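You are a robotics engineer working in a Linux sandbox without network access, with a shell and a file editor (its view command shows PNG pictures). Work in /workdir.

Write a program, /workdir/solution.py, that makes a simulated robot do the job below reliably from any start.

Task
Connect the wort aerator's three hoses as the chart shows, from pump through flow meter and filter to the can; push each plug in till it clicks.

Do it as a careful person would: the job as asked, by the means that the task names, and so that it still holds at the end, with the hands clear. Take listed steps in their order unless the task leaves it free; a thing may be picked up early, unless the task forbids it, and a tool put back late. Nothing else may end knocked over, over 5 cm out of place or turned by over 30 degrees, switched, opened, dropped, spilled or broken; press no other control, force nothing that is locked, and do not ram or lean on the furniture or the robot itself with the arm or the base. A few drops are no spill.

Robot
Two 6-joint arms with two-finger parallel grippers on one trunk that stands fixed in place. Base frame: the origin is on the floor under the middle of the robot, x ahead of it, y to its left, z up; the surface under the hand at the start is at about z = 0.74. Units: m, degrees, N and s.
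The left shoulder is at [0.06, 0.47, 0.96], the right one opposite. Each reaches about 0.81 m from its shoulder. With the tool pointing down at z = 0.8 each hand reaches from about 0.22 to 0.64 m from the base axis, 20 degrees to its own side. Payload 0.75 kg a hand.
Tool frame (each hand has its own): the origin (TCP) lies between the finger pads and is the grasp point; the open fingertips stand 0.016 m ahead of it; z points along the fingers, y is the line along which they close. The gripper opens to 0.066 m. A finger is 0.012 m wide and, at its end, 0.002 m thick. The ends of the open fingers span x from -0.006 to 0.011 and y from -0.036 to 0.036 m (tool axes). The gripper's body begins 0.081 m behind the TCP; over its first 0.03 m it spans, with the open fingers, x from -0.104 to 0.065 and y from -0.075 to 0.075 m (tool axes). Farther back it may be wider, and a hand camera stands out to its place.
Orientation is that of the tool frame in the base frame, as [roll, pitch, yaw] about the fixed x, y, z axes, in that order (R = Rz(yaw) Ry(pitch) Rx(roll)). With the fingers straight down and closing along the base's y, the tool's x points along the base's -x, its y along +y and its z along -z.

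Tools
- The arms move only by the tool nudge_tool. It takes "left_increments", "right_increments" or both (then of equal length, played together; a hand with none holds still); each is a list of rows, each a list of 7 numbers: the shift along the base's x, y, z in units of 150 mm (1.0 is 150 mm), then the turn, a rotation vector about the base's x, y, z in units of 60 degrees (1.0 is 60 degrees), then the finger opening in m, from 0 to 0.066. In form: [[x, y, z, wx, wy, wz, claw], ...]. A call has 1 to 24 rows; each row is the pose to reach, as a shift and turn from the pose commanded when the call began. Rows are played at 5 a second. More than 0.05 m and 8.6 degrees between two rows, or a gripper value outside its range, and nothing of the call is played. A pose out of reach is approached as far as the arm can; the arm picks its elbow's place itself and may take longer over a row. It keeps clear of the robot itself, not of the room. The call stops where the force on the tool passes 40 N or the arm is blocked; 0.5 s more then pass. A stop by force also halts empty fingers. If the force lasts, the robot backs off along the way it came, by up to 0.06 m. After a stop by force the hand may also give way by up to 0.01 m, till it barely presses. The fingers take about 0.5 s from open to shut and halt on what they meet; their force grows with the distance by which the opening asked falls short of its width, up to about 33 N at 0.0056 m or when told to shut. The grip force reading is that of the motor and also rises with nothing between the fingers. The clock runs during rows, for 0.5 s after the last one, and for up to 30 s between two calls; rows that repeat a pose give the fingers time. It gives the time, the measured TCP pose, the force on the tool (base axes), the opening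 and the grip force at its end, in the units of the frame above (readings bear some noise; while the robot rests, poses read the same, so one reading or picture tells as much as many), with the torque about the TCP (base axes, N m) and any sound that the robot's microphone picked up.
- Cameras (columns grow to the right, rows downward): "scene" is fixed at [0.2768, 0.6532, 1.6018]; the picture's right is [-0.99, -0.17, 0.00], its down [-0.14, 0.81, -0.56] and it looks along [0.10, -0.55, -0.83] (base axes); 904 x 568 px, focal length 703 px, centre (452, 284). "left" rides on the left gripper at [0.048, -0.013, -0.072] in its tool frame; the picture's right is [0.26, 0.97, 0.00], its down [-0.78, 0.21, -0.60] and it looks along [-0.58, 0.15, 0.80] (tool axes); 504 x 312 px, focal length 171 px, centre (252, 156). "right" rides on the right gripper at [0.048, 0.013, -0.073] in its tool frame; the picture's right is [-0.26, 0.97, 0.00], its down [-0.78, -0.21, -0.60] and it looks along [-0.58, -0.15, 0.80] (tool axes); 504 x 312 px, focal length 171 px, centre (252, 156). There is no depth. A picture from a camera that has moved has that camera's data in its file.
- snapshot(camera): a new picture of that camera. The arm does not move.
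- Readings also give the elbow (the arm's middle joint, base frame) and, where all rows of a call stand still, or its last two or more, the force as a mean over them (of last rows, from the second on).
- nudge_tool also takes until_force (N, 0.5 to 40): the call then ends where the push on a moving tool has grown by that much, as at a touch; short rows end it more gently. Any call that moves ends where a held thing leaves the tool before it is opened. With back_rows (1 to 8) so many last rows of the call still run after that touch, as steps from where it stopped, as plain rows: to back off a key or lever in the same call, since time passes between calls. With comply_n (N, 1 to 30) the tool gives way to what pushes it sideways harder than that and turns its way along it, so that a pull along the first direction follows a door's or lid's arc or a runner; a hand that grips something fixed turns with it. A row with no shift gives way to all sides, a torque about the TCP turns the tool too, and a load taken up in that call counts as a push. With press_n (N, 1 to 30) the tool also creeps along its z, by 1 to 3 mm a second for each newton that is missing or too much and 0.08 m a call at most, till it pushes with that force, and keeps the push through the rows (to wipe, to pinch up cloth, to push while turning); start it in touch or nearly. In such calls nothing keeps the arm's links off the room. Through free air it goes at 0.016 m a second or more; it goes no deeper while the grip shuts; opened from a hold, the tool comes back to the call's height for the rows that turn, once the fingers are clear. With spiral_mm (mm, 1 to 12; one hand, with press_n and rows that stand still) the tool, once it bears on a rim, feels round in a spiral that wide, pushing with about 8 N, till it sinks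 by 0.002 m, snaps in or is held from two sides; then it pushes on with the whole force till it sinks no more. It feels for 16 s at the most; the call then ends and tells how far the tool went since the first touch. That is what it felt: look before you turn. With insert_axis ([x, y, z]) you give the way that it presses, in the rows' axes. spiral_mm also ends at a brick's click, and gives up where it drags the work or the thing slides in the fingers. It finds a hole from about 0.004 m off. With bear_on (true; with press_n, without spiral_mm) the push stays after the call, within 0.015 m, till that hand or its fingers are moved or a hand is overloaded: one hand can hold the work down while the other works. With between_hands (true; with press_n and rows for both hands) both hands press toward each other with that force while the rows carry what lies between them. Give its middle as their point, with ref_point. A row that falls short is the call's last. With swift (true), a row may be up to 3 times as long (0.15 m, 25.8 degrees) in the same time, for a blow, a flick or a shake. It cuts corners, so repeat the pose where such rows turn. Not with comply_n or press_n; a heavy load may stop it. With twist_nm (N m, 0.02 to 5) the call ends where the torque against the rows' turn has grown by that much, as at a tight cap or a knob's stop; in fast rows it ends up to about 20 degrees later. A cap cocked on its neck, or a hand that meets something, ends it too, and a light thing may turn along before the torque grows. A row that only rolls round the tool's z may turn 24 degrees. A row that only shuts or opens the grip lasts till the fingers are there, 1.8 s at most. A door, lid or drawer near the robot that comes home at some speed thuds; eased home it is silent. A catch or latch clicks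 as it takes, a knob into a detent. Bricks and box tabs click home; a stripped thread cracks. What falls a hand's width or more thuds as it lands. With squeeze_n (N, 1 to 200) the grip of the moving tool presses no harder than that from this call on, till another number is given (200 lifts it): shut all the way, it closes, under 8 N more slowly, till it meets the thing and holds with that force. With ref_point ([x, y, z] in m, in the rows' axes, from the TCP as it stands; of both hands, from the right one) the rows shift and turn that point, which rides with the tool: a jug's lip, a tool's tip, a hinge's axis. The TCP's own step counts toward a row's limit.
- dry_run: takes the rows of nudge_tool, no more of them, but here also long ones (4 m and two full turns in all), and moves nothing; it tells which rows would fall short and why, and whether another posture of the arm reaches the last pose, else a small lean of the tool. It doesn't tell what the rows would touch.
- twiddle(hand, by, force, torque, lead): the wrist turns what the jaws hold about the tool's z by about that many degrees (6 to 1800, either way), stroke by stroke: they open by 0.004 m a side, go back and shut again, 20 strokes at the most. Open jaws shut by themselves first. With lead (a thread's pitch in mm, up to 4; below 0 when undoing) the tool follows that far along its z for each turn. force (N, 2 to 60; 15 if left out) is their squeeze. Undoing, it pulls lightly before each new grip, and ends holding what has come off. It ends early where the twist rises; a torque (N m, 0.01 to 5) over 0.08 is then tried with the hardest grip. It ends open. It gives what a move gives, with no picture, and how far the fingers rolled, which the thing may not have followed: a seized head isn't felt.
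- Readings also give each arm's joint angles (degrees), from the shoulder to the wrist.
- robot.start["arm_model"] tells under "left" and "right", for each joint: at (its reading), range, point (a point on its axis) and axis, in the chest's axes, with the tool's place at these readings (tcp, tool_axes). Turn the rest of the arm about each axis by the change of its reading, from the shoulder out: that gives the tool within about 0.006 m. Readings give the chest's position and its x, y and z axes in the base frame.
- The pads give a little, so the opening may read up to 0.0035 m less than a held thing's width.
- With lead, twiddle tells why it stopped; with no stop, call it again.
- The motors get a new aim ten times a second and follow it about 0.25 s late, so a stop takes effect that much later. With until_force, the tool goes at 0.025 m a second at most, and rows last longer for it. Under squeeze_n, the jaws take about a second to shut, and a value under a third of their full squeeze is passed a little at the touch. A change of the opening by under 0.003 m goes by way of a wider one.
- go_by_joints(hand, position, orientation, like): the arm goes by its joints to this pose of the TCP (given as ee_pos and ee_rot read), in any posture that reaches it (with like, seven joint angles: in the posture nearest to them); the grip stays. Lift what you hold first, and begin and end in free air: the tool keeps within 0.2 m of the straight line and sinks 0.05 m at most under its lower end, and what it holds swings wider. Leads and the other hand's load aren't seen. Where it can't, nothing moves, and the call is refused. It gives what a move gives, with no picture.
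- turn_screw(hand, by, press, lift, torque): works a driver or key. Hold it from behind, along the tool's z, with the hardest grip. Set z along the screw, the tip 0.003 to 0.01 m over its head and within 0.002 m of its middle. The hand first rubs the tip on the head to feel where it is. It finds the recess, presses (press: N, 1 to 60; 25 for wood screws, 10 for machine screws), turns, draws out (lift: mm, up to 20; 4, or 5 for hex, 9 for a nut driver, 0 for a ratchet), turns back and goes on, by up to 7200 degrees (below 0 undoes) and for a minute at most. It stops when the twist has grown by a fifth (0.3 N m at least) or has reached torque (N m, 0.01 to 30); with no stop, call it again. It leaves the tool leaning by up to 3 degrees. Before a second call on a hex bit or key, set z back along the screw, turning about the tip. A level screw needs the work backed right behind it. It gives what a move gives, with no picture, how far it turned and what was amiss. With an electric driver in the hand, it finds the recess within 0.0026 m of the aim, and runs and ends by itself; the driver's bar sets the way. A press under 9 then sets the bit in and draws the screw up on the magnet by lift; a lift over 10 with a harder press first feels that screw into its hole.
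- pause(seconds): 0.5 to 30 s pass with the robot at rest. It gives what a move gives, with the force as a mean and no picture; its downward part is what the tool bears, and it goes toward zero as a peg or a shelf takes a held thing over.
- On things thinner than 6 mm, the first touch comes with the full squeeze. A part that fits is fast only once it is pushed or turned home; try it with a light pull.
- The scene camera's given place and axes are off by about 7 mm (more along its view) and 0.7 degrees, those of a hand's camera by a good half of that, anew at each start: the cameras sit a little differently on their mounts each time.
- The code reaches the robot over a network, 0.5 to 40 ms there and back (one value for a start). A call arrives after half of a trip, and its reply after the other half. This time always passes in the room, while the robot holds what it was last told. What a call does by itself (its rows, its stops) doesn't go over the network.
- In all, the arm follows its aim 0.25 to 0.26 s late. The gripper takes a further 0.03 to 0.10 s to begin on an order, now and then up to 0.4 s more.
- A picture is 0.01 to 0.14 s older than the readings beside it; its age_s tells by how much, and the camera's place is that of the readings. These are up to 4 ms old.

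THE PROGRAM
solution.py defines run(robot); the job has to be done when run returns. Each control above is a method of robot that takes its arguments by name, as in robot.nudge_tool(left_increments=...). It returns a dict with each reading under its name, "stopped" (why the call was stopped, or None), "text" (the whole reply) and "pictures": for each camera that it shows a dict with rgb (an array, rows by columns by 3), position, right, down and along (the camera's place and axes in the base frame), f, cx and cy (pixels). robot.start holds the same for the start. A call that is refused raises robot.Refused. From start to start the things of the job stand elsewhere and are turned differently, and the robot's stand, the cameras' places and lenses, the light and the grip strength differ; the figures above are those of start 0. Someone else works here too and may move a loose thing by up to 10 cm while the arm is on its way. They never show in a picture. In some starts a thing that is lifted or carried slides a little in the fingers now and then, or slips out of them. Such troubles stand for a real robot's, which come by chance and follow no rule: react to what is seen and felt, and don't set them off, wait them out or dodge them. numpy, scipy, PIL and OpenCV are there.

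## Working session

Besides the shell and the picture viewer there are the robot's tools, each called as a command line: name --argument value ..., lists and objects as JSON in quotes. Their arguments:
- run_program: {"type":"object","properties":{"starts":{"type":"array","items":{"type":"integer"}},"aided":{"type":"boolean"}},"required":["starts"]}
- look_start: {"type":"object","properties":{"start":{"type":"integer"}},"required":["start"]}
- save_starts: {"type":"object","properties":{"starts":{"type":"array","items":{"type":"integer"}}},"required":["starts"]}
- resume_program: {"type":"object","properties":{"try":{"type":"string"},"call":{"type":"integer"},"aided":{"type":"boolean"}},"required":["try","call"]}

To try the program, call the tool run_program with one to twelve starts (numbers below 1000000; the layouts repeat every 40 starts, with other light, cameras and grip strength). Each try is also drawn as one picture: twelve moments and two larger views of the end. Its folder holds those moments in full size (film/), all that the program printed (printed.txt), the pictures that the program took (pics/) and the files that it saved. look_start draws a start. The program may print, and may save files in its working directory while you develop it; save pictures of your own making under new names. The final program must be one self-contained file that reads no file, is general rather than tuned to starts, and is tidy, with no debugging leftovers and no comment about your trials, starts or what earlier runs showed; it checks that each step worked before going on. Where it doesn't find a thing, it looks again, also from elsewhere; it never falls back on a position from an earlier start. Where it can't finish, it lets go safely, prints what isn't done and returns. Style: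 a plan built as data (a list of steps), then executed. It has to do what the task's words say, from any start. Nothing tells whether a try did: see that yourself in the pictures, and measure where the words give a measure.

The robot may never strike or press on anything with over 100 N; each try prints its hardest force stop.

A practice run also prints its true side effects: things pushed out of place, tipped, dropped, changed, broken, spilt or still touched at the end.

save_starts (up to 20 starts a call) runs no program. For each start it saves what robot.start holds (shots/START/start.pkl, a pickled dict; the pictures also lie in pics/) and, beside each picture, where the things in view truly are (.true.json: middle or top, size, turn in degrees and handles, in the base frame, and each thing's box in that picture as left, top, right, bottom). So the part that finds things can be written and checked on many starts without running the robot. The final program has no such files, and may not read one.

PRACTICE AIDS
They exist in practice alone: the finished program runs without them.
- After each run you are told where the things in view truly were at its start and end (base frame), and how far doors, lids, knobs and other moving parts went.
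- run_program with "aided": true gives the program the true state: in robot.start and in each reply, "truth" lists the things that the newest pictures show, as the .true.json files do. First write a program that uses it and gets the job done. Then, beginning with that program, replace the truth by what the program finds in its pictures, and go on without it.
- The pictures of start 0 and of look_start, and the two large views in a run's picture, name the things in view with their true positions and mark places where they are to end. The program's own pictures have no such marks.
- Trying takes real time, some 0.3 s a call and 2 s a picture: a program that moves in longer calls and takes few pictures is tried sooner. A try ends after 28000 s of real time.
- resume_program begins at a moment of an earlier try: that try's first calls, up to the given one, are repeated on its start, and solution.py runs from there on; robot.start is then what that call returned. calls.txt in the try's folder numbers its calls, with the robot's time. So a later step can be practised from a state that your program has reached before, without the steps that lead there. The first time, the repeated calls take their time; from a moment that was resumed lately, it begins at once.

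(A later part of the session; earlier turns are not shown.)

```bash
cd /workdir && ls && wc -l src/* && cat src/a_head.py src/b_arm.py
```

```text
an1.py
an2.py
base.py
cal1.py
cal2.py
cal3.py
cal4.py
col1.py
des1.py
dev_exp.py
dev_tail1.py
dev_tail2.py
e1.py
exp1.py
exp1full.py
geo.py
held.py
kin.py
ld.py
mont.py
obs.pkl
obs2.pkl
pics
rigs.py
runs
see1.py
see2.py
shots
sock1.py
sol_v1.py
solution.py
src
start0
t1.py
t2.py
t3.py
t4.py
t5.py
t6.py
t7.py
tip1.py
view
zoomlog.py
  110 src/a_head.py
  137 src/b_arm.py
  135 src/c_view.py
  102 src/d_rig.py
  148 src/e_plugs.py
  104 src/f_job.py
  297 src/g_job.py
 1033 total
"""Connects the wort aerator's three hoses with two arms and their hand cameras.

The sockets are surveyed first; they also calibrate both arms. Then each plug is found,
picked up, measured in the fingers and pushed home until it clicks. Units: m and degrees.
"""
from dataclasses import dataclass, replace
from itertools import islice, product

import cv2
import numpy as np
from scipy import ndimage
from scipy.optimize import least_squares
from scipy.spatial import ConvexHull
from scipy.spatial.transform import Rotation
from scipy.special import expit

X, Y, Z = np.eye(3)
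BENCH_Z = 0.74

# A plug, along its axis from its middle toward its tip: (place, radius).
PLUG_RADIUS = 0.008
BARREL = ((-0.0215, 0.005), (-0.0175, PLUG_RADIUS), (0.0095, PLUG_RADIUS))
SLEEVE = ((-0.0295, 0.0035), (-0.0215, 0.0035))
NIPPLE = ((0.0095, 0.0042), (0.0215, 0.0042))
PLUG_TIP, PLUG_SHOULDER = 0.0215, 0.0095
LYING_Z = BENCH_Z + PLUG_RADIUS
HOSE_RADIUS, HOSE_LENGTH = 0.003, 0.47
# Hose colours as (log red/green, log blue/green), relative to the bench.
HUES = {"blue": (-0.3, 0.55), "yellow": (0.3, -1.1), "red": (1.0, -0.1)}

# The sockets stand in a row, facing the robot.
SOCKET_Z, SOCKET_LENGTH, PAIR_SPACING = BENCH_Z + 0.05, 0.022, 0.07
SOCKETS = ("pump OUT", "filter IN", "filter OUT", "meter IN", "meter OUT", "can AIR")
CHART = (("pump OUT", "meter IN"), ("meter OUT", "filter IN"), ("filter OUT", "can AIR"))
# The blocks of each device: (depth from, depth to, half width, height), from its front.
DEVICES = {
    "pump": ((0, 0.095, 0.048, 0.106),),
    "filter": ((0, 0.066, 0.06, 0.111), (0.003, 0.063, 0.03, 0.19)),
    "meter": ((0, 0.055, 0.06, 0.106), (0.015, 0.045, 0.022, 0.215)),
    "can": ((0, 0.16, 0.025, 0.18), (0.004, 0.15, 0.045, 0.18), (0.014, 0.14, 0.063, 0.19),
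            (0.032, 0.12, 0.078, 0.2), (0.04, 0.12, 0.05, 0.27)),
}

# The gripper, in its own frame.
WIDE, GRIP_TILT, CARRY_Z = 0.066, 32, BENCH_Z + 0.095
HEEL, TOE = np.array([0.0105, 0, 0.016]), np.array([-0.006, 0, 0.016])


class Trouble(Exception):
    """A step did not work."""


# ---------------------------------------------------------------- geometry

def unit(vector):
    return np.asarray(vector, float) / np.linalg.norm(vector)


def distance(first, second):
    return np.linalg.norm(first - second)


def inverted(pose):
    return -pose[0] @ pose[1], pose[1].T


def turn(vector):
    return Rotation.from_rotvec(vector).as_matrix()


def turn_vector(matrix):
    return Rotation.from_matrix(matrix).as_rotvec()


def wrap(radians):
    return (radians + np.pi) % (2 * np.pi) - np.pi


def level(heading):
    return np.array([np.cos(np.radians(heading)), np.sin(np.radians(heading)), 0.0])


def heading_of(direction):
    return np.degrees(np.arctan2(direction[1], direction[0]))


def tool_axes(heading, tilt, roll=0.0):
    """Fingers down, facing `heading`, tipped forward by `tilt` and rolled about the heading."""
    lean = Rotation.from_euler("ZXY", [heading, roll, -tilt], degrees=True)
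    return lean.as_matrix() @ np.diag([-1.0, 1.0, -1.0])


def tool_angles(axes):
    lean = Rotation.from_matrix(axes @ np.diag([-1.0, 1.0, -1.0]))
    heading, roll, pitch = lean.as_euler("ZXY", degrees=True)
    return np.array([heading, -pitch, roll])


def hand_outline(opening):
    """Points on the outside of the hand: those of the fingers, and those of its body."""
    fingers = [(x, side * (opening / 2 + 0.003 + 0.41 * (0.016 - z)), z)
               for z, front, back in ((0.016, -0.006, 0.011), (-0.005, -0.013, 0.016),
                                      (-0.025, -0.02, 0.022), (-0.045, -0.027, 0.027))
               for x in (front, back) for side in (1, -1)]
    body = [*product((-0.035, 0.025), np.linspace(-0.075, 0.075, 7), (-0.085, -0.11)),
            *product((-0.06, -0.085, -0.104), (-0.021, 0, 0.021), (-0.098,)),
            *product((-0.112,), (-0.021, 0, 0.021), (-0.118, -0.14)),
            *product((0.069,), (-0.025, 0.025), (-0.072, -0.09)),
            *product((-0.035, 0.035), (-0.04, 0.04), (-0.16, -0.2))]
    return np.array(fingers), np.array(body)


# ---------------------------------------------------------------- arms

class Arm:
    """One arm. Poses are (position, axes), true as far as the arm is calibrated."""

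    JOINT_AXES = (Z, Y, Y, X, Y, X)
    WRIST_TO_TOOL = np.array([[0, 0, 1.0], [0, 1, 0], [-1, 0, 0]])
    FRICTION = np.radians([0.08, 0.68, 0.38, 0.15, 0.2, 0.15])
    STIFFNESS = np.array([43, 265, 227, 10, 37, 10.4])
    # How far readings may be off: the joints, the arm's foot, the camera's place and axes.
    ERROR_SPREAD = np.r_[np.radians([0.7, 0.4, 0.4, 2.5, 2, 2.5]), [0.005] * 6,
                         np.radians([0.4] * 3)]

    def __init__(self, robot, name):
        self.robot, self.name, self.side = robot, name, 1 if name == "left" else -1
        model, chest = robot.start["arm_model"][name], robot.start["chest position"]
        chain = np.array([*(model["point"][i] for i in (1, 3, 5)), model["tcp"]]) + chest
        self.shoulder = chain[0]
        self.upper, self.fore, self.hand = np.linalg.norm(np.diff(chain, axis=0), axis=1)
        self.errors = np.zeros(len(self.ERROR_SPREAD))
        self.opening = WIDE
        self.sounds, self.held = [], None
        self.take(robot.start)
        self.sent = self.forward(self.read)
        self.sag, self.slack = np.zeros(6), np.zeros(6)

    def take(self, reply):
        axes = Rotation.from_euler("xyz", reply[self.name + "_ee_rot"], degrees=True).as_matrix()
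        self.read = self.inverse(np.array(reply[self.name + "_ee_pos"]), axes)
        self.width = reply[self.name + "_grip_width"]
        if reply.get("heard"):
            self.sounds.append(str(reply["heard"]))

    def forward(self, joints):
        position, axes = self.shoulder, np.eye(3)
        lengths = (0, self.upper, self.fore, 0, self.hand, 0)
        for axis, angle, length in zip(self.JOINT_AXES, np.transpose(joints), lengths):
            axes = axes @ turn(np.multiply.outer(angle, axis))
            position = position + length * axes[..., 0]
        return position, axes @ self.WRIST_TO_TOOL

    def inverse(self, position, axes):
        wrist = position - self.hand * axes[:, 2] - self.shoulder
        span = np.clip(np.linalg.norm(wrist), 0.05, self.upper + self.fore - 1e-6)
        waist, dip = np.arctan2(wrist[1], wrist[0]), np.arctan2(-wrist[2], np.hypot(*wrist[:2]))
        rise = np.arccos((self.upper ** 2 + span ** 2 - self.fore ** 2) / (2 * self.upper * span))
        drop = np.arccos((self.fore ** 2 + span ** 2 - self.upper ** 2) / (2 * self.fore * span))
        forearm = Rotation.from_euler("ZY", [waist, dip + drop]).as_matrix()
        bend = Rotation.from_matrix(forearm.T @ axes @ self.WRIST_TO_TOOL.T)
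        return np.r_[waist, dip - rise, rise + drop, bend.as_euler("XYX")]

    def true_pose(self, joints, errors):
        position, axes = self.forward(joints + errors[:6])
        return position + errors[6:9], axes

    @property
    def pose(self):
        return self.true_pose(self.read, self.errors)

    @property
    def span(self):
        return max(self.opening, self.width)

    def joints_for(self, pose):
        return self.inverse(pose[0] - self.errors[6:9], pose[1]) - self.errors[:6]

    def ease(self, pose):
        """Degrees to spare before the elbow or the wrist is straight, or a joint at its end."""
        _, shoulder, elbow, twist, bend, roll = np.degrees(self.joints_for(pose))
        return min(elbow - 22, 150 - elbow, shoulder + 150, bend - 12, 120 - bend,
                   160 - abs(twist), 170 - abs(roll))

    def path(self, start, end, step=0.04):
        """Poses along the straight way, with a gentle start and stop."""
        angles = np.array([tool_angles(start[1]), tool_angles(end[1])])
        angles[:, 0] = (angles[:, 0] + 40 * self.side + 180) % 360 - 180 - 40 * self.side
        shift, swing = end[0] - start[0], angles[1] - angles[0]
        bound = np.linalg.norm(swing[1:]) + abs(swing[0])
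        count = int(np.ceil(1.5 * max(np.linalg.norm(shift) / step, bound / 8, 0.5)))
        shares = [3 * t * t - 2 * t ** 3 for t in np.arange(1, count + 1) / count]
        return [(start[0] + s * shift, tool_axes(*(angles[0] + s * swing))) for s in shares]

    def play(self, poses, **options):
        """Sends commanded poses; gives the reason if the robot stopped short of them."""
        for first in range(0, len(poses), 24):
            part = poses[first:first + 24]
            rows = [[*(position - self.sent[0]) / 0.15,
                     *turn_vector(axes @ self.sent[1].T) / np.radians(60), self.opening]
                    for position, axes in part]
            reply = self.robot.nudge_tool(**{self.name + "_increments": rows}, **options)
            self.take(reply)
            self.sent = part[-1]
            stopped = reply["stopped"] or ("out of reach" if "out of reach" in reply["text"] else None)
            if stopped or "press_n" in options:
                self.sent = self.forward(self.read)
                return stopped
        return None

    def wind_up(self, joints, force):
        """How far the soft joints give when the held plug pushes with a force."""
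        position, axes = self.forward(joints + 1e-5 * np.r_[np.zeros((1, 6)), np.eye(6)])
        points = position + axes @ (self.held.centre + PLUG_SHOULDER * self.held.axis)
        return (points[1:] - points[0]) @ force / 1e-5 / self.STIFFNESS

    def move(self, pose, step=0.04, rest=2, touching=False, push=0):
        """Goes straight to a pose, allowing for the sag and the friction of the joints."""
        before, goal = self.read, self.joints_for(pose)
        way = wrap(goal - before)
        slack = np.where(abs(way) > np.radians(0.06), self.FRICTION * np.sign(way), self.slack)
        if push:
            goal = goal + self.wind_up(goal, push * X)
        poses = self.path(self.sent, self.forward(goal + self.sag + slack), step)
        stopped = self.play(poses + poses[-1:] * rest)
        if stopped:
            raise Trouble(f"the {self.name} arm stopped: {stopped}")
        moved, lag = wrap(self.read - before), wrap(self.inverse(*self.sent) - self.read)
        self.slack = np.where(abs(moved) > np.radians(0.12), self.FRICTION * np.sign(moved),
                              np.clip(lag - self.sag, -self.FRICTION, self.FRICTION))
        if rest and not touching:
            self.sag = lag - self.slack

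    def settle(self, pose, tolerance, tries=5):
        """Moves to a pose and corrects until the position is within a tolerance on each axis."""
        for _ in range(tries):
            self.move(pose, step=0.02, rest=1)
            if np.all(abs(self.pose[0] - pose[0]) <= tolerance):
                break

    def grip(self, opening):
        if opening != self.opening:
            self.opening = opening
            self.play([self.sent] * 4)

    def look(self):
        return View(self.robot.snapshot(camera=self.name)["pictures"][self.name], self)
```

```bash
cd /workdir && cat src/c_view.py src/d_rig.py
```

```text
# ---------------------------------------------------------------- pictures

class View:
    """A hand camera's picture, with its colours measured against the green bench."""

    def __init__(self, picture, arm):
        self.arm, self.joints = arm, arm.read
        self.focal, self.middle = picture["f"], np.array([picture["cx"], picture["cy"]]) - 0.5
        position, axes = arm.forward(arm.read)
        given = np.transpose([picture["right"], picture["down"], picture["along"]])
        self.mount = (axes.T @ (picture["position"] - position),
                      axes.T @ Rotation.from_matrix(given).as_matrix())
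        self.locate()

        self.rgb = np.asarray(picture["rgb"], np.float32)
        logs = np.log(cv2.GaussianBlur(self.rgb, (0, 0), 0.6) + 6)
        red, blue, light = logs[..., 0] - logs[..., 1], logs[..., 2] - logs[..., 1], logs.mean(2)
        bench = (abs(red + blue + 0.38) < 0.22) & (abs(red - blue) < 0.45) & (light > np.log(50))
        if bench.sum() < 500:
            bench = light > np.median(light)
        self.bench_level = np.exp(np.median(light[bench]))
        red, blue, self.light = (m - np.median(m[bench]) for m in (red, blue, light))
        lit = np.clip((self.light + 1.1) / 0.3, 0, 1)
        self.hues = {}
        for colour, hue in HUES.items():
            (along, across), full = unit(hue).tolist(), float(np.hypot(*hue))
            depth, off = red * along + blue * across, abs(red * across - blue * along)
            self.hues[colour] = (np.clip((depth / full - 0.15) / 0.45, 0, 1) * lit
                                 * np.clip((0.12 + 0.42 * depth - off) / 0.1, 0, 1))
        self.grey = np.clip((0.2 - np.hypot(red - 0.15, blue - 0.09)) / 0.1, 0, 1) * lit
        self.white = self.grey * np.clip((self.light + 0.1) / 0.4, 0, 1)
        self.bench = np.clip((0.12 - np.hypot(red, blue)) / 0.05, 0, 1) * lit

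    def on_hand(self, errors):
        """The camera's place and axes in the tool frame."""
        return self.mount[0] + errors[9:12], turn(errors[12:15]) @ self.mount[1]

    def locate(self):
        self.hand = self.arm.true_pose(self.joints, self.arm.errors)
        offset, lens = self.on_hand(self.arm.errors)
        self.position, self.axes = self.hand[0] + self.hand[1] @ offset, self.hand[1] @ lens

    def pixels(self, local):
        return self.middle + self.focal * local[..., :2] / np.maximum(local[..., 2:], 1e-3)

    def project(self, points):
        return self.pixels((points - self.position) @ self.axes)

    def meet(self, pixel, axis, value):
        """Where a pixel's ray meets the plane on which one coordinate has a value."""
        ray = self.axes @ np.r_[(pixel - self.middle) / self.focal, 1]
        return self.position + ray * (value - self.position[axis]) / ray[axis]

    def sample(self, image, points):
        """An image's values at a two-dimensional array of points."""
        return sample(image, self.project(points))


def sample(image, pixels):
    return cv2.remap(image, pixels.astype(np.float32), None, cv2.INTER_LINEAR)


def grid(xs, ys, zs):
    return np.squeeze(np.stack(np.meshgrid(xs, ys, zs, indexing="ij"), -1))


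def find_bores(view, face_x, ys, margin):
    """(score, pixel) of each dark bore in a bright ring on the upright plane at face_x."""
    step = 0.0007
    points = grid(face_x, np.arange(*ys, step), SOCKET_Z + np.arange(-margin - 0.01, margin + 0.01, step))
    image = view.sample(view.rgb.mean(2), points)
    radius = np.hypot(*np.mgrid[-13:14, -13:14]) * step
    blur = 0.55 * (face_x - view.position[0]) / view.focal
    disc = np.float32(radius < 0.0088) / np.sum(radius < 0.0088)
    ring = 1 / (1 + np.exp((0.0042 - radius) / blur))
    ring = ring - np.sum(ring * disc)
    spread = cv2.filter2D(image ** 2, -1, disc) - cv2.filter2D(image, -1, disc) ** 2
    score = (cv2.filter2D(image, -1, np.float32(ring * disc))
             / np.sqrt(np.sum(ring ** 2 * disc) * (np.maximum(spread, 0) + 9)))
    peaks = (score > 0.8) & (score == ndimage.maximum_filter(score, 15))
    found = []
    for i, j in np.argwhere(peaks[13:-13, 13:-13]) + 13:
        rows = np.array([score[i - 1:i + 2, j], score[i, j - 1:j + 2]])
        offset = 0.5 * (rows[:, 0] - rows[:, 2]) / (rows @ [1, -2, 1] - 1e-9)
        found.append((score[i, j], view.project(points[i, j] + step * np.r_[0, offset])))
    return found


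def find_sockets(view, face_xs, margin=0.035):
    """The pixels of the socket mouths in a view, if the row is near one of face_xs."""
    found = []
    for face_x in face_xs:
        half = min(0.45, 1.3 * (face_x - view.position[0]))
        found += find_bores(view, face_x, view.position[1] + np.array([-half, half]), margin)
    pixels = []
    for _, pixel in sorted(found, key=lambda f: -f[0]):
        if all(np.linalg.norm(pixel - other) > 6 for other in pixels):
            pixels.append(pixel)
    return pixels


def name_sockets(view, pixels, face_x):
    """Names the sockets that the picture alone tells: on the blue pump, or in pairs."""
    named = {}
    mouths = [(view.meet(pixel, 0, face_x), pixel) for pixel in pixels]
    for mouth, pixel in mouths:
        beside = mouth + grid(SOCKET_LENGTH, [-0.02, 0.02], [-0.008, 0, 0.008])
        if view.sample(view.hues["blue"], beside).mean(1).max() > 0.6:
            named["pump OUT"] = pixel
    for (left, left_pixel), (right, right_pixel) in product(mouths, mouths):
        if abs(left[1] - right[1] - PAIR_SPACING) < 0.018 and abs(left[2] - right[2]) < 0.01:
            between = (left + right) / 2 + grid(SOCKET_LENGTH, [-0.006, 0, 0.006], [-0.006, 0.006])
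            device = "filter" if np.median(view.sample(view.light, between)) > -0.55 else "meter"
            named[device + " IN"], named[device + " OUT"] = left_pixel, right_pixel
    return named


def find_heels(views):
    """The pixels of the open fingertips' rear corners: the fingers are dark in every view."""
    light = np.sort([v.rgb.mean(2) / v.bench_level for v in views], axis=0)[-2]
    light = cv2.resize(np.float32(light), None, fx=4, fy=4, interpolation=cv2.INTER_CUBIC)
    parts, _ = ndimage.label(cv2.morphologyEx(np.uint8(light < 0.6), cv2.MORPH_OPEN, None))
    fingers = (np.argwhere(np.isin(parts, parts[-40][parts[-40] > 0]))[:, ::-1] - 1.5) / 4
    offset, lens = views[0].mount
    corners = []
    for side in (1, -1):
        heel = HEEL + side * WIDE / 2 * Y
        near, beyond = views[0].pixels((heel + [[0, 0, 0], [2e-3, -side * 1e-3, 1e-3]] - offset) @ lens)
        close = fingers[np.linalg.norm(fingers - near, axis=1) < 40]
        if not len(close):
            raise Trouble("the fingertips cannot be made out")
        corners.append(close[np.argmax(close @ (beyond - near))])
    return np.array(corners)


# ---------------------------------------------------------------- the devices

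class Rig:
    """The row of devices: where the sockets are and what the hands must keep off."""

    def __init__(self, face_x):
        self.face_x, self.ys = face_x, {}
        self.seated = {}

    @property
    def middle(self):
        return (max(self.ys.values()) + min(self.ys.values())) / 2

    def mouth(self, socket):
        return np.array([self.face_x, self.ys[socket], SOCKET_Z])

    def seat(self, socket):
        """The middle of a plug that is home in a socket."""
        return self.mouth(socket) - 0.007 * X

    def blocks(self):
        front = self.face_x + SOCKET_LENGTH
        if len(self.ys) < len(SOCKETS):
            return np.array([[(self.face_x - 0.02, -1, 0), (2, 1, BENCH_Z + 0.27)]])
        blocks = [[(front + 0.085, -1, 0), (2, 1, 1.3)]]
        for device, parts in DEVICES.items():
            y = np.mean([y for socket, y in self.ys.items() if socket.startswith(device)])
            blocks += [[(front + near, y - half, 0), (front + far, y + half, BENCH_Z + height)]
                       for near, far, half, height in parts]
        for socket, y in self.ys.items():
            out = 0.045 if socket in self.seated else 0
            blocks.append([(self.face_x - out, y - 0.011, SOCKET_Z - 0.011),
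                           (front, y + 0.011, SOCKET_Z + 0.011)])
        return np.array(blocks)

    def clearance(self, pose, opening, fingers=True):
        """The room that the hand has to spare, beyond a small margin, from devices and bench."""
        blocks = self.blocks()
        spare = []
        for outline, margin in zip(hand_outline(opening), (0.003, 0.007)):
            points = pose[0] + outline @ pose[1].T
            beyond = np.maximum(blocks[:, 0] - points[:, None], points[:, None] - blocks[:, 1])
            gaps = np.linalg.norm(np.maximum(beyond, 0), axis=2) + np.minimum(beyond.max(2), 0)
            spare.append(gaps.min() - margin)
        return min(*spare[not fingers:], points[:, 2].min() - BENCH_Z - 0.007)

    def adjust(self, sightings, heels):
        """Fits the sockets' places and the arms' errors to (view, socket, pixel) sightings."""
        sockets, arms = list(self.ys), list(heels)
        spread = np.r_[[0.1] * (1 + len(sockets)), np.tile(Arm.ERROR_SPREAD, len(arms))]
        prior = np.r_[self.face_x, list(self.ys.values()), np.zeros(len(arms) * len(Arm.ERROR_SPREAD))]
        values = np.r_[prior[:1 + len(sockets)], np.concatenate([arm.errors for arm in arms])]
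        corners = HEEL + np.outer([1, -1], (WIDE + 0.001) / 2 * Y)

        def misses(values):
            found = []
            for arm, errors in zip(arms, np.split(values[1 + len(sockets):], len(arms))):
                views, names, pixels = zip(*[s for s in sightings if s[0].arm is arm])
                mouths = np.array([(values[0], values[1 + sockets.index(n)], SOCKET_Z) for n in names])
                position, axes = arm.true_pose(np.array([v.joints for v in views]), errors)
                offset, lens = (np.array(part) for part in zip(*[v.mount for v in views]))
                offset, lens = offset + errors[9:12], turn(errors[12:15]) @ lens
                in_hand = np.einsum("ni,nij->nj", mouths - position, axes)
                found.append((views[0].pixels(np.einsum("ni,nij->nj", in_hand - offset, lens)) - pixels) / 0.25)
                found.append((views[0].pixels((corners - offset[0]) @ lens[0]) - heels[arm]) / 0.6)
            return np.concatenate(found)

        for scale in (100, 20, 6, 3, 3):
            weights = 1 / np.sqrt(1 + np.sum(misses(values) ** 2, axis=1, keepdims=True) / scale ** 2)
            values = least_squares(lambda v: np.r_[np.ravel(weights * misses(v)), (v - prior) / spread],
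                                   values, x_scale=spread, max_nfev=4).x
        self.face_x, self.ys = values[0], dict(zip(sockets, values[1:]))
        for arm, errors in zip(arms, np.split(values[1 + len(sockets):], len(arms))):
            arm.errors = errors
        return 0.25 * np.median(np.linalg.norm(misses(values), axis=1))

    def measure(self, looks, heels):
        """Tells the sockets in (view, pixels) looks apart and calibrates the arms on them."""
        sightings = [(view, socket, pixel) for view, pixels in looks
                     for socket, pixel in name_sockets(view, pixels, self.face_x).items()]
        if any(sum(s[0].arm is arm for s in sightings) < 6 for arm in heels):
            return False
        self.ys = {name: np.median([v.meet(p, 0, self.face_x)[1] for v, n, p in sightings if n == name])
                   for name in SOCKETS if any(s[1] == name for s in sightings)}
        self.adjust(sightings, heels)

        mouths = []
        for view, pixels in looks:
            view.locate()
            mouths += [(view, pixel, view.meet(pixel, 0, self.face_x)) for pixel in pixels]
        mouths = [(view, pixel, m[1]) for view, pixel, m in mouths if abs(m[2] - SOCKET_Z) < 0.005]
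        rest = [y for *_, y in mouths if all(abs(y - known) > 0.05 for known in self.ys.values())]
        if rest and len(self.ys) == len(SOCKETS) - 1:
            self.ys["can AIR"] = min(rest, key=lambda y: np.sum(np.minimum(abs(rest - y), 0.01)))
        sightings = [(view, socket, pixel) for view, pixel, y in mouths
                     for socket, known in self.ys.items() if abs(y - known) < 0.008]
        if any(sum(s[1] == socket for s in sightings) < 2 for socket in SOCKETS):
            self.ys = {}
            return False
        return self.adjust(sightings, heels) < 0.6
```

```bash
cd /workdir && cat src/e_plugs.py src/f_job.py
```

```text
# ---------------------------------------------------------------- plugs and hoses

@dataclass
class Plug:
    colour: str
    centre: np.ndarray
    axis: np.ndarray

    def moved(self, pose):
        return Plug(self.colour, pose[0] + pose[1] @ self.centre, pose[1] @ self.axis)


def find_plugs(view, xs, ys):
    """The plugs lying on a part of the bench: white bars with a coloured hose at one end."""
    step, headings = 0.002, np.radians(np.arange(0, 360, 10))
    points = grid(np.arange(*xs, step), np.arange(*ys, step), LYING_Z)
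    white = view.sample(view.white, points)
    blob = cv2.GaussianBlur(white, (0, 0), 2)
    blob = (blob > 0.35) & (blob - cv2.blur(white, (25, 25)) > 0.15)

    def mean(image, cells, start, end, across):
        offsets = np.add.outer(np.linspace(start, end, 6), 1j * np.array(across)).ravel()
        offsets = np.round(np.outer(np.exp(1j * headings), offsets) / step)
        offsets = (offsets.real * image.shape[1] + offsets.imag).astype(int)
        return image.take(cells[:, None, None] + offsets, mode="clip").mean(2)

    found = []
    for colour, hue in view.hues.items():
        hue = view.sample(hue, points)
        cells = np.flatnonzero(blob & (ndimage.maximum_filter(hue, 30) > 0.5))
        if not len(cells):
            continue
        bar = (mean(white, cells, -0.016, 0.01, [-0.005, 0, 0.005])
               - mean(white, cells, -0.018, 0.018, [-0.017, 0.017])
               - 0.3 * mean(white, cells, 0.027, 0.034, [-0.004, 0.004]))
        tail = (mean(hue, cells, -0.042, -0.026, [-0.0012, 0.0012])
                - mean(hue, cells, -0.042, -0.026, [-0.01, 0.01]))
        scores = np.maximum(bar, 0) * np.sqrt(np.maximum(tail, 0))
        best = np.bincount(cells, scores.max(1), white.size).reshape(white.shape)
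        smooth = cv2.GaussianBlur(best, (0, 0), 1).ravel()[cells]
        for cell, score, rank in zip(cells, scores, smooth):
            if score.max() > 0.45:
                heading = np.angle(np.maximum(score - 0.7 * score.max(), 0) @ np.exp(1j * headings), deg=True)
                found.append((rank, Plug(colour, points.reshape(-1, 3)[cell], level(heading))))
    plugs = []
    for _, plug in sorted(found, key=lambda f: -f[0]):
        if not any(plug.colour == other.colour and distance(plug.centre, other.centre) < 0.03 for other in plugs):
            plugs.append(plug)
    fits = sorted((fit_lying(view, plug) for plug in plugs), key=lambda fit: fit[1])
    return [plug for rank, (plug, _) in enumerate(fits)
            if all(distance(plug.centre, better.centre) > 0.013 for better, _ in fits[:rank])]


def depth_inside(view, plug, part, pixels):
    """How many pixels deep each of some pixels lies within the outline of a part of a plug."""
    first = unit(np.cross(plug.axis, view.position - plug.centre))
    angles = np.linspace(0, 2 * np.pi, 24, endpoint=False)
    ring = np.outer(np.cos(angles), first) + np.outer(np.sin(angles), np.cross(plug.axis, first))
    rims = view.project(np.concatenate([plug.centre + along * plug.axis + radius * ring
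                                        for along, radius in part]))
    edges = ConvexHull(rims).equations
    return -(pixels @ edges[:, :2].T + edges[:, 2]).max(1)


def fit_plug(view, body, placed, spread):
    """Fits the outline of placed(offsets) to an image of the plug's body and to its sleeve."""
    offsets = np.zeros(len(spread))
    hue = view.hues[placed(offsets).colour]
    for blur in (2.5, 1.2, 0.7):
        plug = placed(offsets)
        reach = int(8 + 0.06 * view.focal / distance(view.position, plug.centre))
        pixels = np.round(view.project(plug.centre)) + np.mgrid[-reach:reach, -reach:reach].reshape(2, -1).T
        near = np.max([depth_inside(view, plug, part, pixels) for part in (BARREL, SLEEVE)], 0) > -3 * blur
        pixels = pixels[near & np.all((pixels >= 0) & (pixels < body.shape[::-1]), axis=1)]
        if len(pixels) < 30:
            return plug, 1.0
        seen_body, seen_hue = (sample(cv2.GaussianBlur(image, (0, 0), 1.4 * blur - 0.6), pixels[:, None])[:, 0]
                               for image in (body, hue))

        def misses(values):
            barrel, sleeve, nipple = (expit(depth_inside(view, placed(values), part, pixels) / blur)
                                      for part in (BARREL, SLEEVE, NIPPLE))
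            whole = barrel + (1 - barrel) * nipple * seen_body
            return np.r_[whole * (1 - sleeve) - seen_body, (sleeve - seen_hue) * (1 - seen_hue * (1 - sleeve)),
                         0.5 * values / spread]

        fit = least_squares(misses, offsets, x_scale=spread, max_nfev=8, xtol=1e-3, ftol=1e-3)
        offsets = fit.x
    return placed(offsets), np.sqrt(2 * fit.cost / len(pixels))


def fit_lying(view, plug):
    def placed(offsets):
        return Plug(plug.colour, plug.centre + np.r_[offsets[:2], 0], turn(offsets[2] * Z) @ plug.axis)

    return fit_plug(view, view.white, placed, np.array([0.003, 0.003, 0.15]))


def trace_hose(view, plug, length):
    """Points a centimetre apart on the hose behind a plug, as far as it can be followed."""
    trail, heading, misses = [plug.centre - 0.03 * plug.axis], heading_of(-plug.axis), 0
    swings = np.arange(-30, 31, 3.0)
    while len(trail) < length / 0.01 and misses < 4:
        ways = np.array([level(heading + swing) for swing in swings])
        start = np.r_[trail[-1][:2], BENCH_Z + 0.004]
        points = start + ways[:, None] * np.linspace(0.005, 0.02, 6)[:, None]
        seen = view.sample(view.hues[plug.colour], points).mean(1)
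        misses = 0 if seen.max() > 0.3 else misses + 1
        heading += 0 if misses else np.average(swings, weights=np.maximum(seen - 0.8 * seen.max(), 0))
        trail.append(start + 0.01 * level(heading))
    return np.array(trail[:len(trail) - misses])


def find_clutter(view, plugs, own, xs, ys):
    """Points on the bench that are taken by other hoses and plugs than a given one."""
    points = grid(np.arange(*xs, 0.002), np.arange(*ys, 0.002), BENCH_Z + 0.004)
    hue = np.max([hue for colour, hue in view.hues.items() if colour != own.colour], 0)
    bodies = [plug.centre + along * plug.axis + across * np.cross(Z, plug.axis)
              for plug in plugs if plug is not own
              for along, across in product(np.linspace(-0.02, 0.02, 9), (-0.007, 0, 0.007))]
    return np.concatenate([points[view.sample(hue, points) > 0.7], np.reshape(bodies, (-1, 3))])


def is_clear(clutter, point, heading, half_length, half_width):
    along, across = np.array([level(heading), level(heading + 90)]) @ (clutter - point).T
    return not np.any((abs(along) < half_length) & (abs(across) < half_width))


@dataclass
class Grip:
    """A way to take hold of something that lies on the bench."""
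    arm: Arm
    point: np.ndarray
    radius: float
    heading: float
    tilt: float
    roll: float
    opening: float

    def pose(self, raised=0.0):
        """The pose with the shut fingertips on the bench, or raised from there along the way in."""
        axes, down = tool_axes(self.heading, self.tilt, self.roll), tool_axes(self.heading, 0, self.roll)[:, 2]
        position = self.point - axes @ (HEEL + TOE) / 2
        corners = [corner + side * (self.radius + 0.001) * Y for corner in (HEEL, TOE) for side in (1, -1)]
        lowest = position[2] + np.min(corners @ axes[2])
        return position + down * (BENCH_Z + raised - lowest) / down[2], axes


# ---------------------------------------------------------------- the job

class Job:
    # Views of the row: (distance from it, offset along it, height), then heading and tilt.
    SURVEY = (((0.17, 0.25, 0.16), 0, 38), ((0.12, 0.21, 0.11), 25, 32), ((0.12, 0.20, 0.10), -15, 48),
              ((0.17, 0.09, 0.15), 0, 28), ((0.12, 0.06, 0.11), 0, 42))
    SECOND_SURVEY = (((0.15, 0.36, 0.13), 0, 45), ((0.14, 0.28, 0.10), 0, 50), ((0.14, 0.14, 0.10), 0, 50),
                     ((0.16, 0.0, 0.12), -15, 45))

    def __init__(self, robot):
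        self.left, self.right = self.arms = Arm(robot, "left"), Arm(robot, "right")
        self.rig = Rig(0.45)
        self.hoses = {}
        self.clutter = np.zeros((0, 3))

    # ------------------------------------------------------------ getting about

    def other(self, arm):
        return self.right if arm is self.left else self.left

    def arm_for(self, socket):
        return self.left if self.rig.ys[socket] > self.rig.middle else self.right

    def free(self, arm, pose, opening=None):
        return arm.ease(pose) > 0 and self.rig.clearance(pose, opening or arm.span) > 0

    def travel(self, arm, goal, step=0.04, rest=2):
        """Goes to a pose by the first of several ways that keeps off the devices."""
        start = arm.pose

        def drawn_back(pose):
            return np.r_[min(pose[0][0], self.rig.face_x - 0.11), pose[0][1:]], pose[1]

        middle = (drawn_back(start)[0] + drawn_back(goal)[0]) / 2
        turned = arm.path(start, goal)
        upright = (middle + 0.02 * Z, tool_axes(tool_angles(turned[len(turned) // 2][1])[0], 0))
        inward = ((upright[0] + [0.3, arm.side * 0.25, middle[2]]) / 2, upright[1])
        ways = [[], [drawn_back(goal)], [drawn_back(start)], [drawn_back(start), drawn_back(goal)]]
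        ways += [way for via in (upright, inward)
                 for way in ([via], [drawn_back(start), via, drawn_back(goal)])]
        ease = min(0, arm.ease(start), arm.ease(goal)) - 2
        room = min(0.005, *(self.rig.clearance(p, arm.span) for p in (start, goal))) - 0.002
        for way in ways:
            stops = [start, *way, goal]
            if all(arm.ease(pose) > ease and self.rig.clearance(pose, arm.span) > room
                   for leg in zip(stops, stops[1:]) for pose in arm.path(*leg, step=0.02)):
                for via in way:
                    arm.move(via, step, rest=0)
                return arm.move(goal, step, rest)
        raise Trouble(f"the {arm.name} arm has no clear way")

    def park(self, arm):
        home = np.array([0.22, arm.side * 0.38, 1.03])
        if np.linalg.norm(arm.pose[0] - home) > 0.04:
            self.travel(arm, (home, tool_axes(0, 0)), rest=0)

    def use(self, arm):
        """Gets the other arm out of the way."""
        self.park(self.other(arm))

    def look_from(self, arm, position, heading, tilt):
        """A picture from a place, with the hand rolled as the wrist needs; None if out of reach."""
        for roll in (0, 10, -10, 20, -20, 30):
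            pose = np.array(position), tool_axes(arm.side * heading, tilt, arm.side * roll)
            if arm.ease(pose) > 8 and self.free(arm, pose):
                self.use(arm)
                self.travel(arm, pose)
                return arm.look()
        return None

    # ------------------------------------------------------------ the survey

    def find_row(self):
        """Roughly, the distance of the row of sockets and the middle of it."""
        mouths, looks = [], []
        for x, y, z, tilt in ((0.29, 0.2, 0.98, 32), (0.3, 0.3, 0.92, 42), (0.32, 0.12, 0.92, 42)):
            for arm in self.arms:
                view = self.look_from(arm, (x, arm.side * y, z), 0, tilt)
                if view:
                    looks.append((view, find_sockets(view, np.arange(0.42, 0.68, 0.05))))
                    mouths += [view.meet(pixel, 2, SOCKET_Z) for pixel in looks[-1][1]]
            face_x = np.median([m[0] for m in mouths] or [0])
            ys = [m[1] for m in mouths if abs(m[0] - face_x) < 0.05]
            if len(ys) >= 5 and np.ptp(ys) > 0.35:
                return face_x, (max(ys) + min(ys)) / 2, looks
        raise Trouble("the sockets are not in sight")

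    def survey(self):
        for arm in self.arms:
            arm.grip(WIDE)
        self.rig.face_x, middle, looks = self.find_row()
        for places in (self.SURVEY, self.SECOND_SURVEY):
            for arm in self.arms[::-1]:
                for (back, offset, height), heading, tilt in places:
                    place = (self.rig.face_x - back, middle + arm.side * offset, BENCH_Z + height)
                    view = self.look_from(arm, place, heading, tilt)
                    if view:
                        looks.append((view, find_sockets(view, self.rig.face_x + np.array([-0.025, 0, 0.025]))))
            heels = {arm: find_heels([view for view, _ in looks if view.arm is arm]) for arm in self.arms}
            if self.rig.measure(looks, heels):
                return
        raise Trouble("the six sockets could not all be made out")
```

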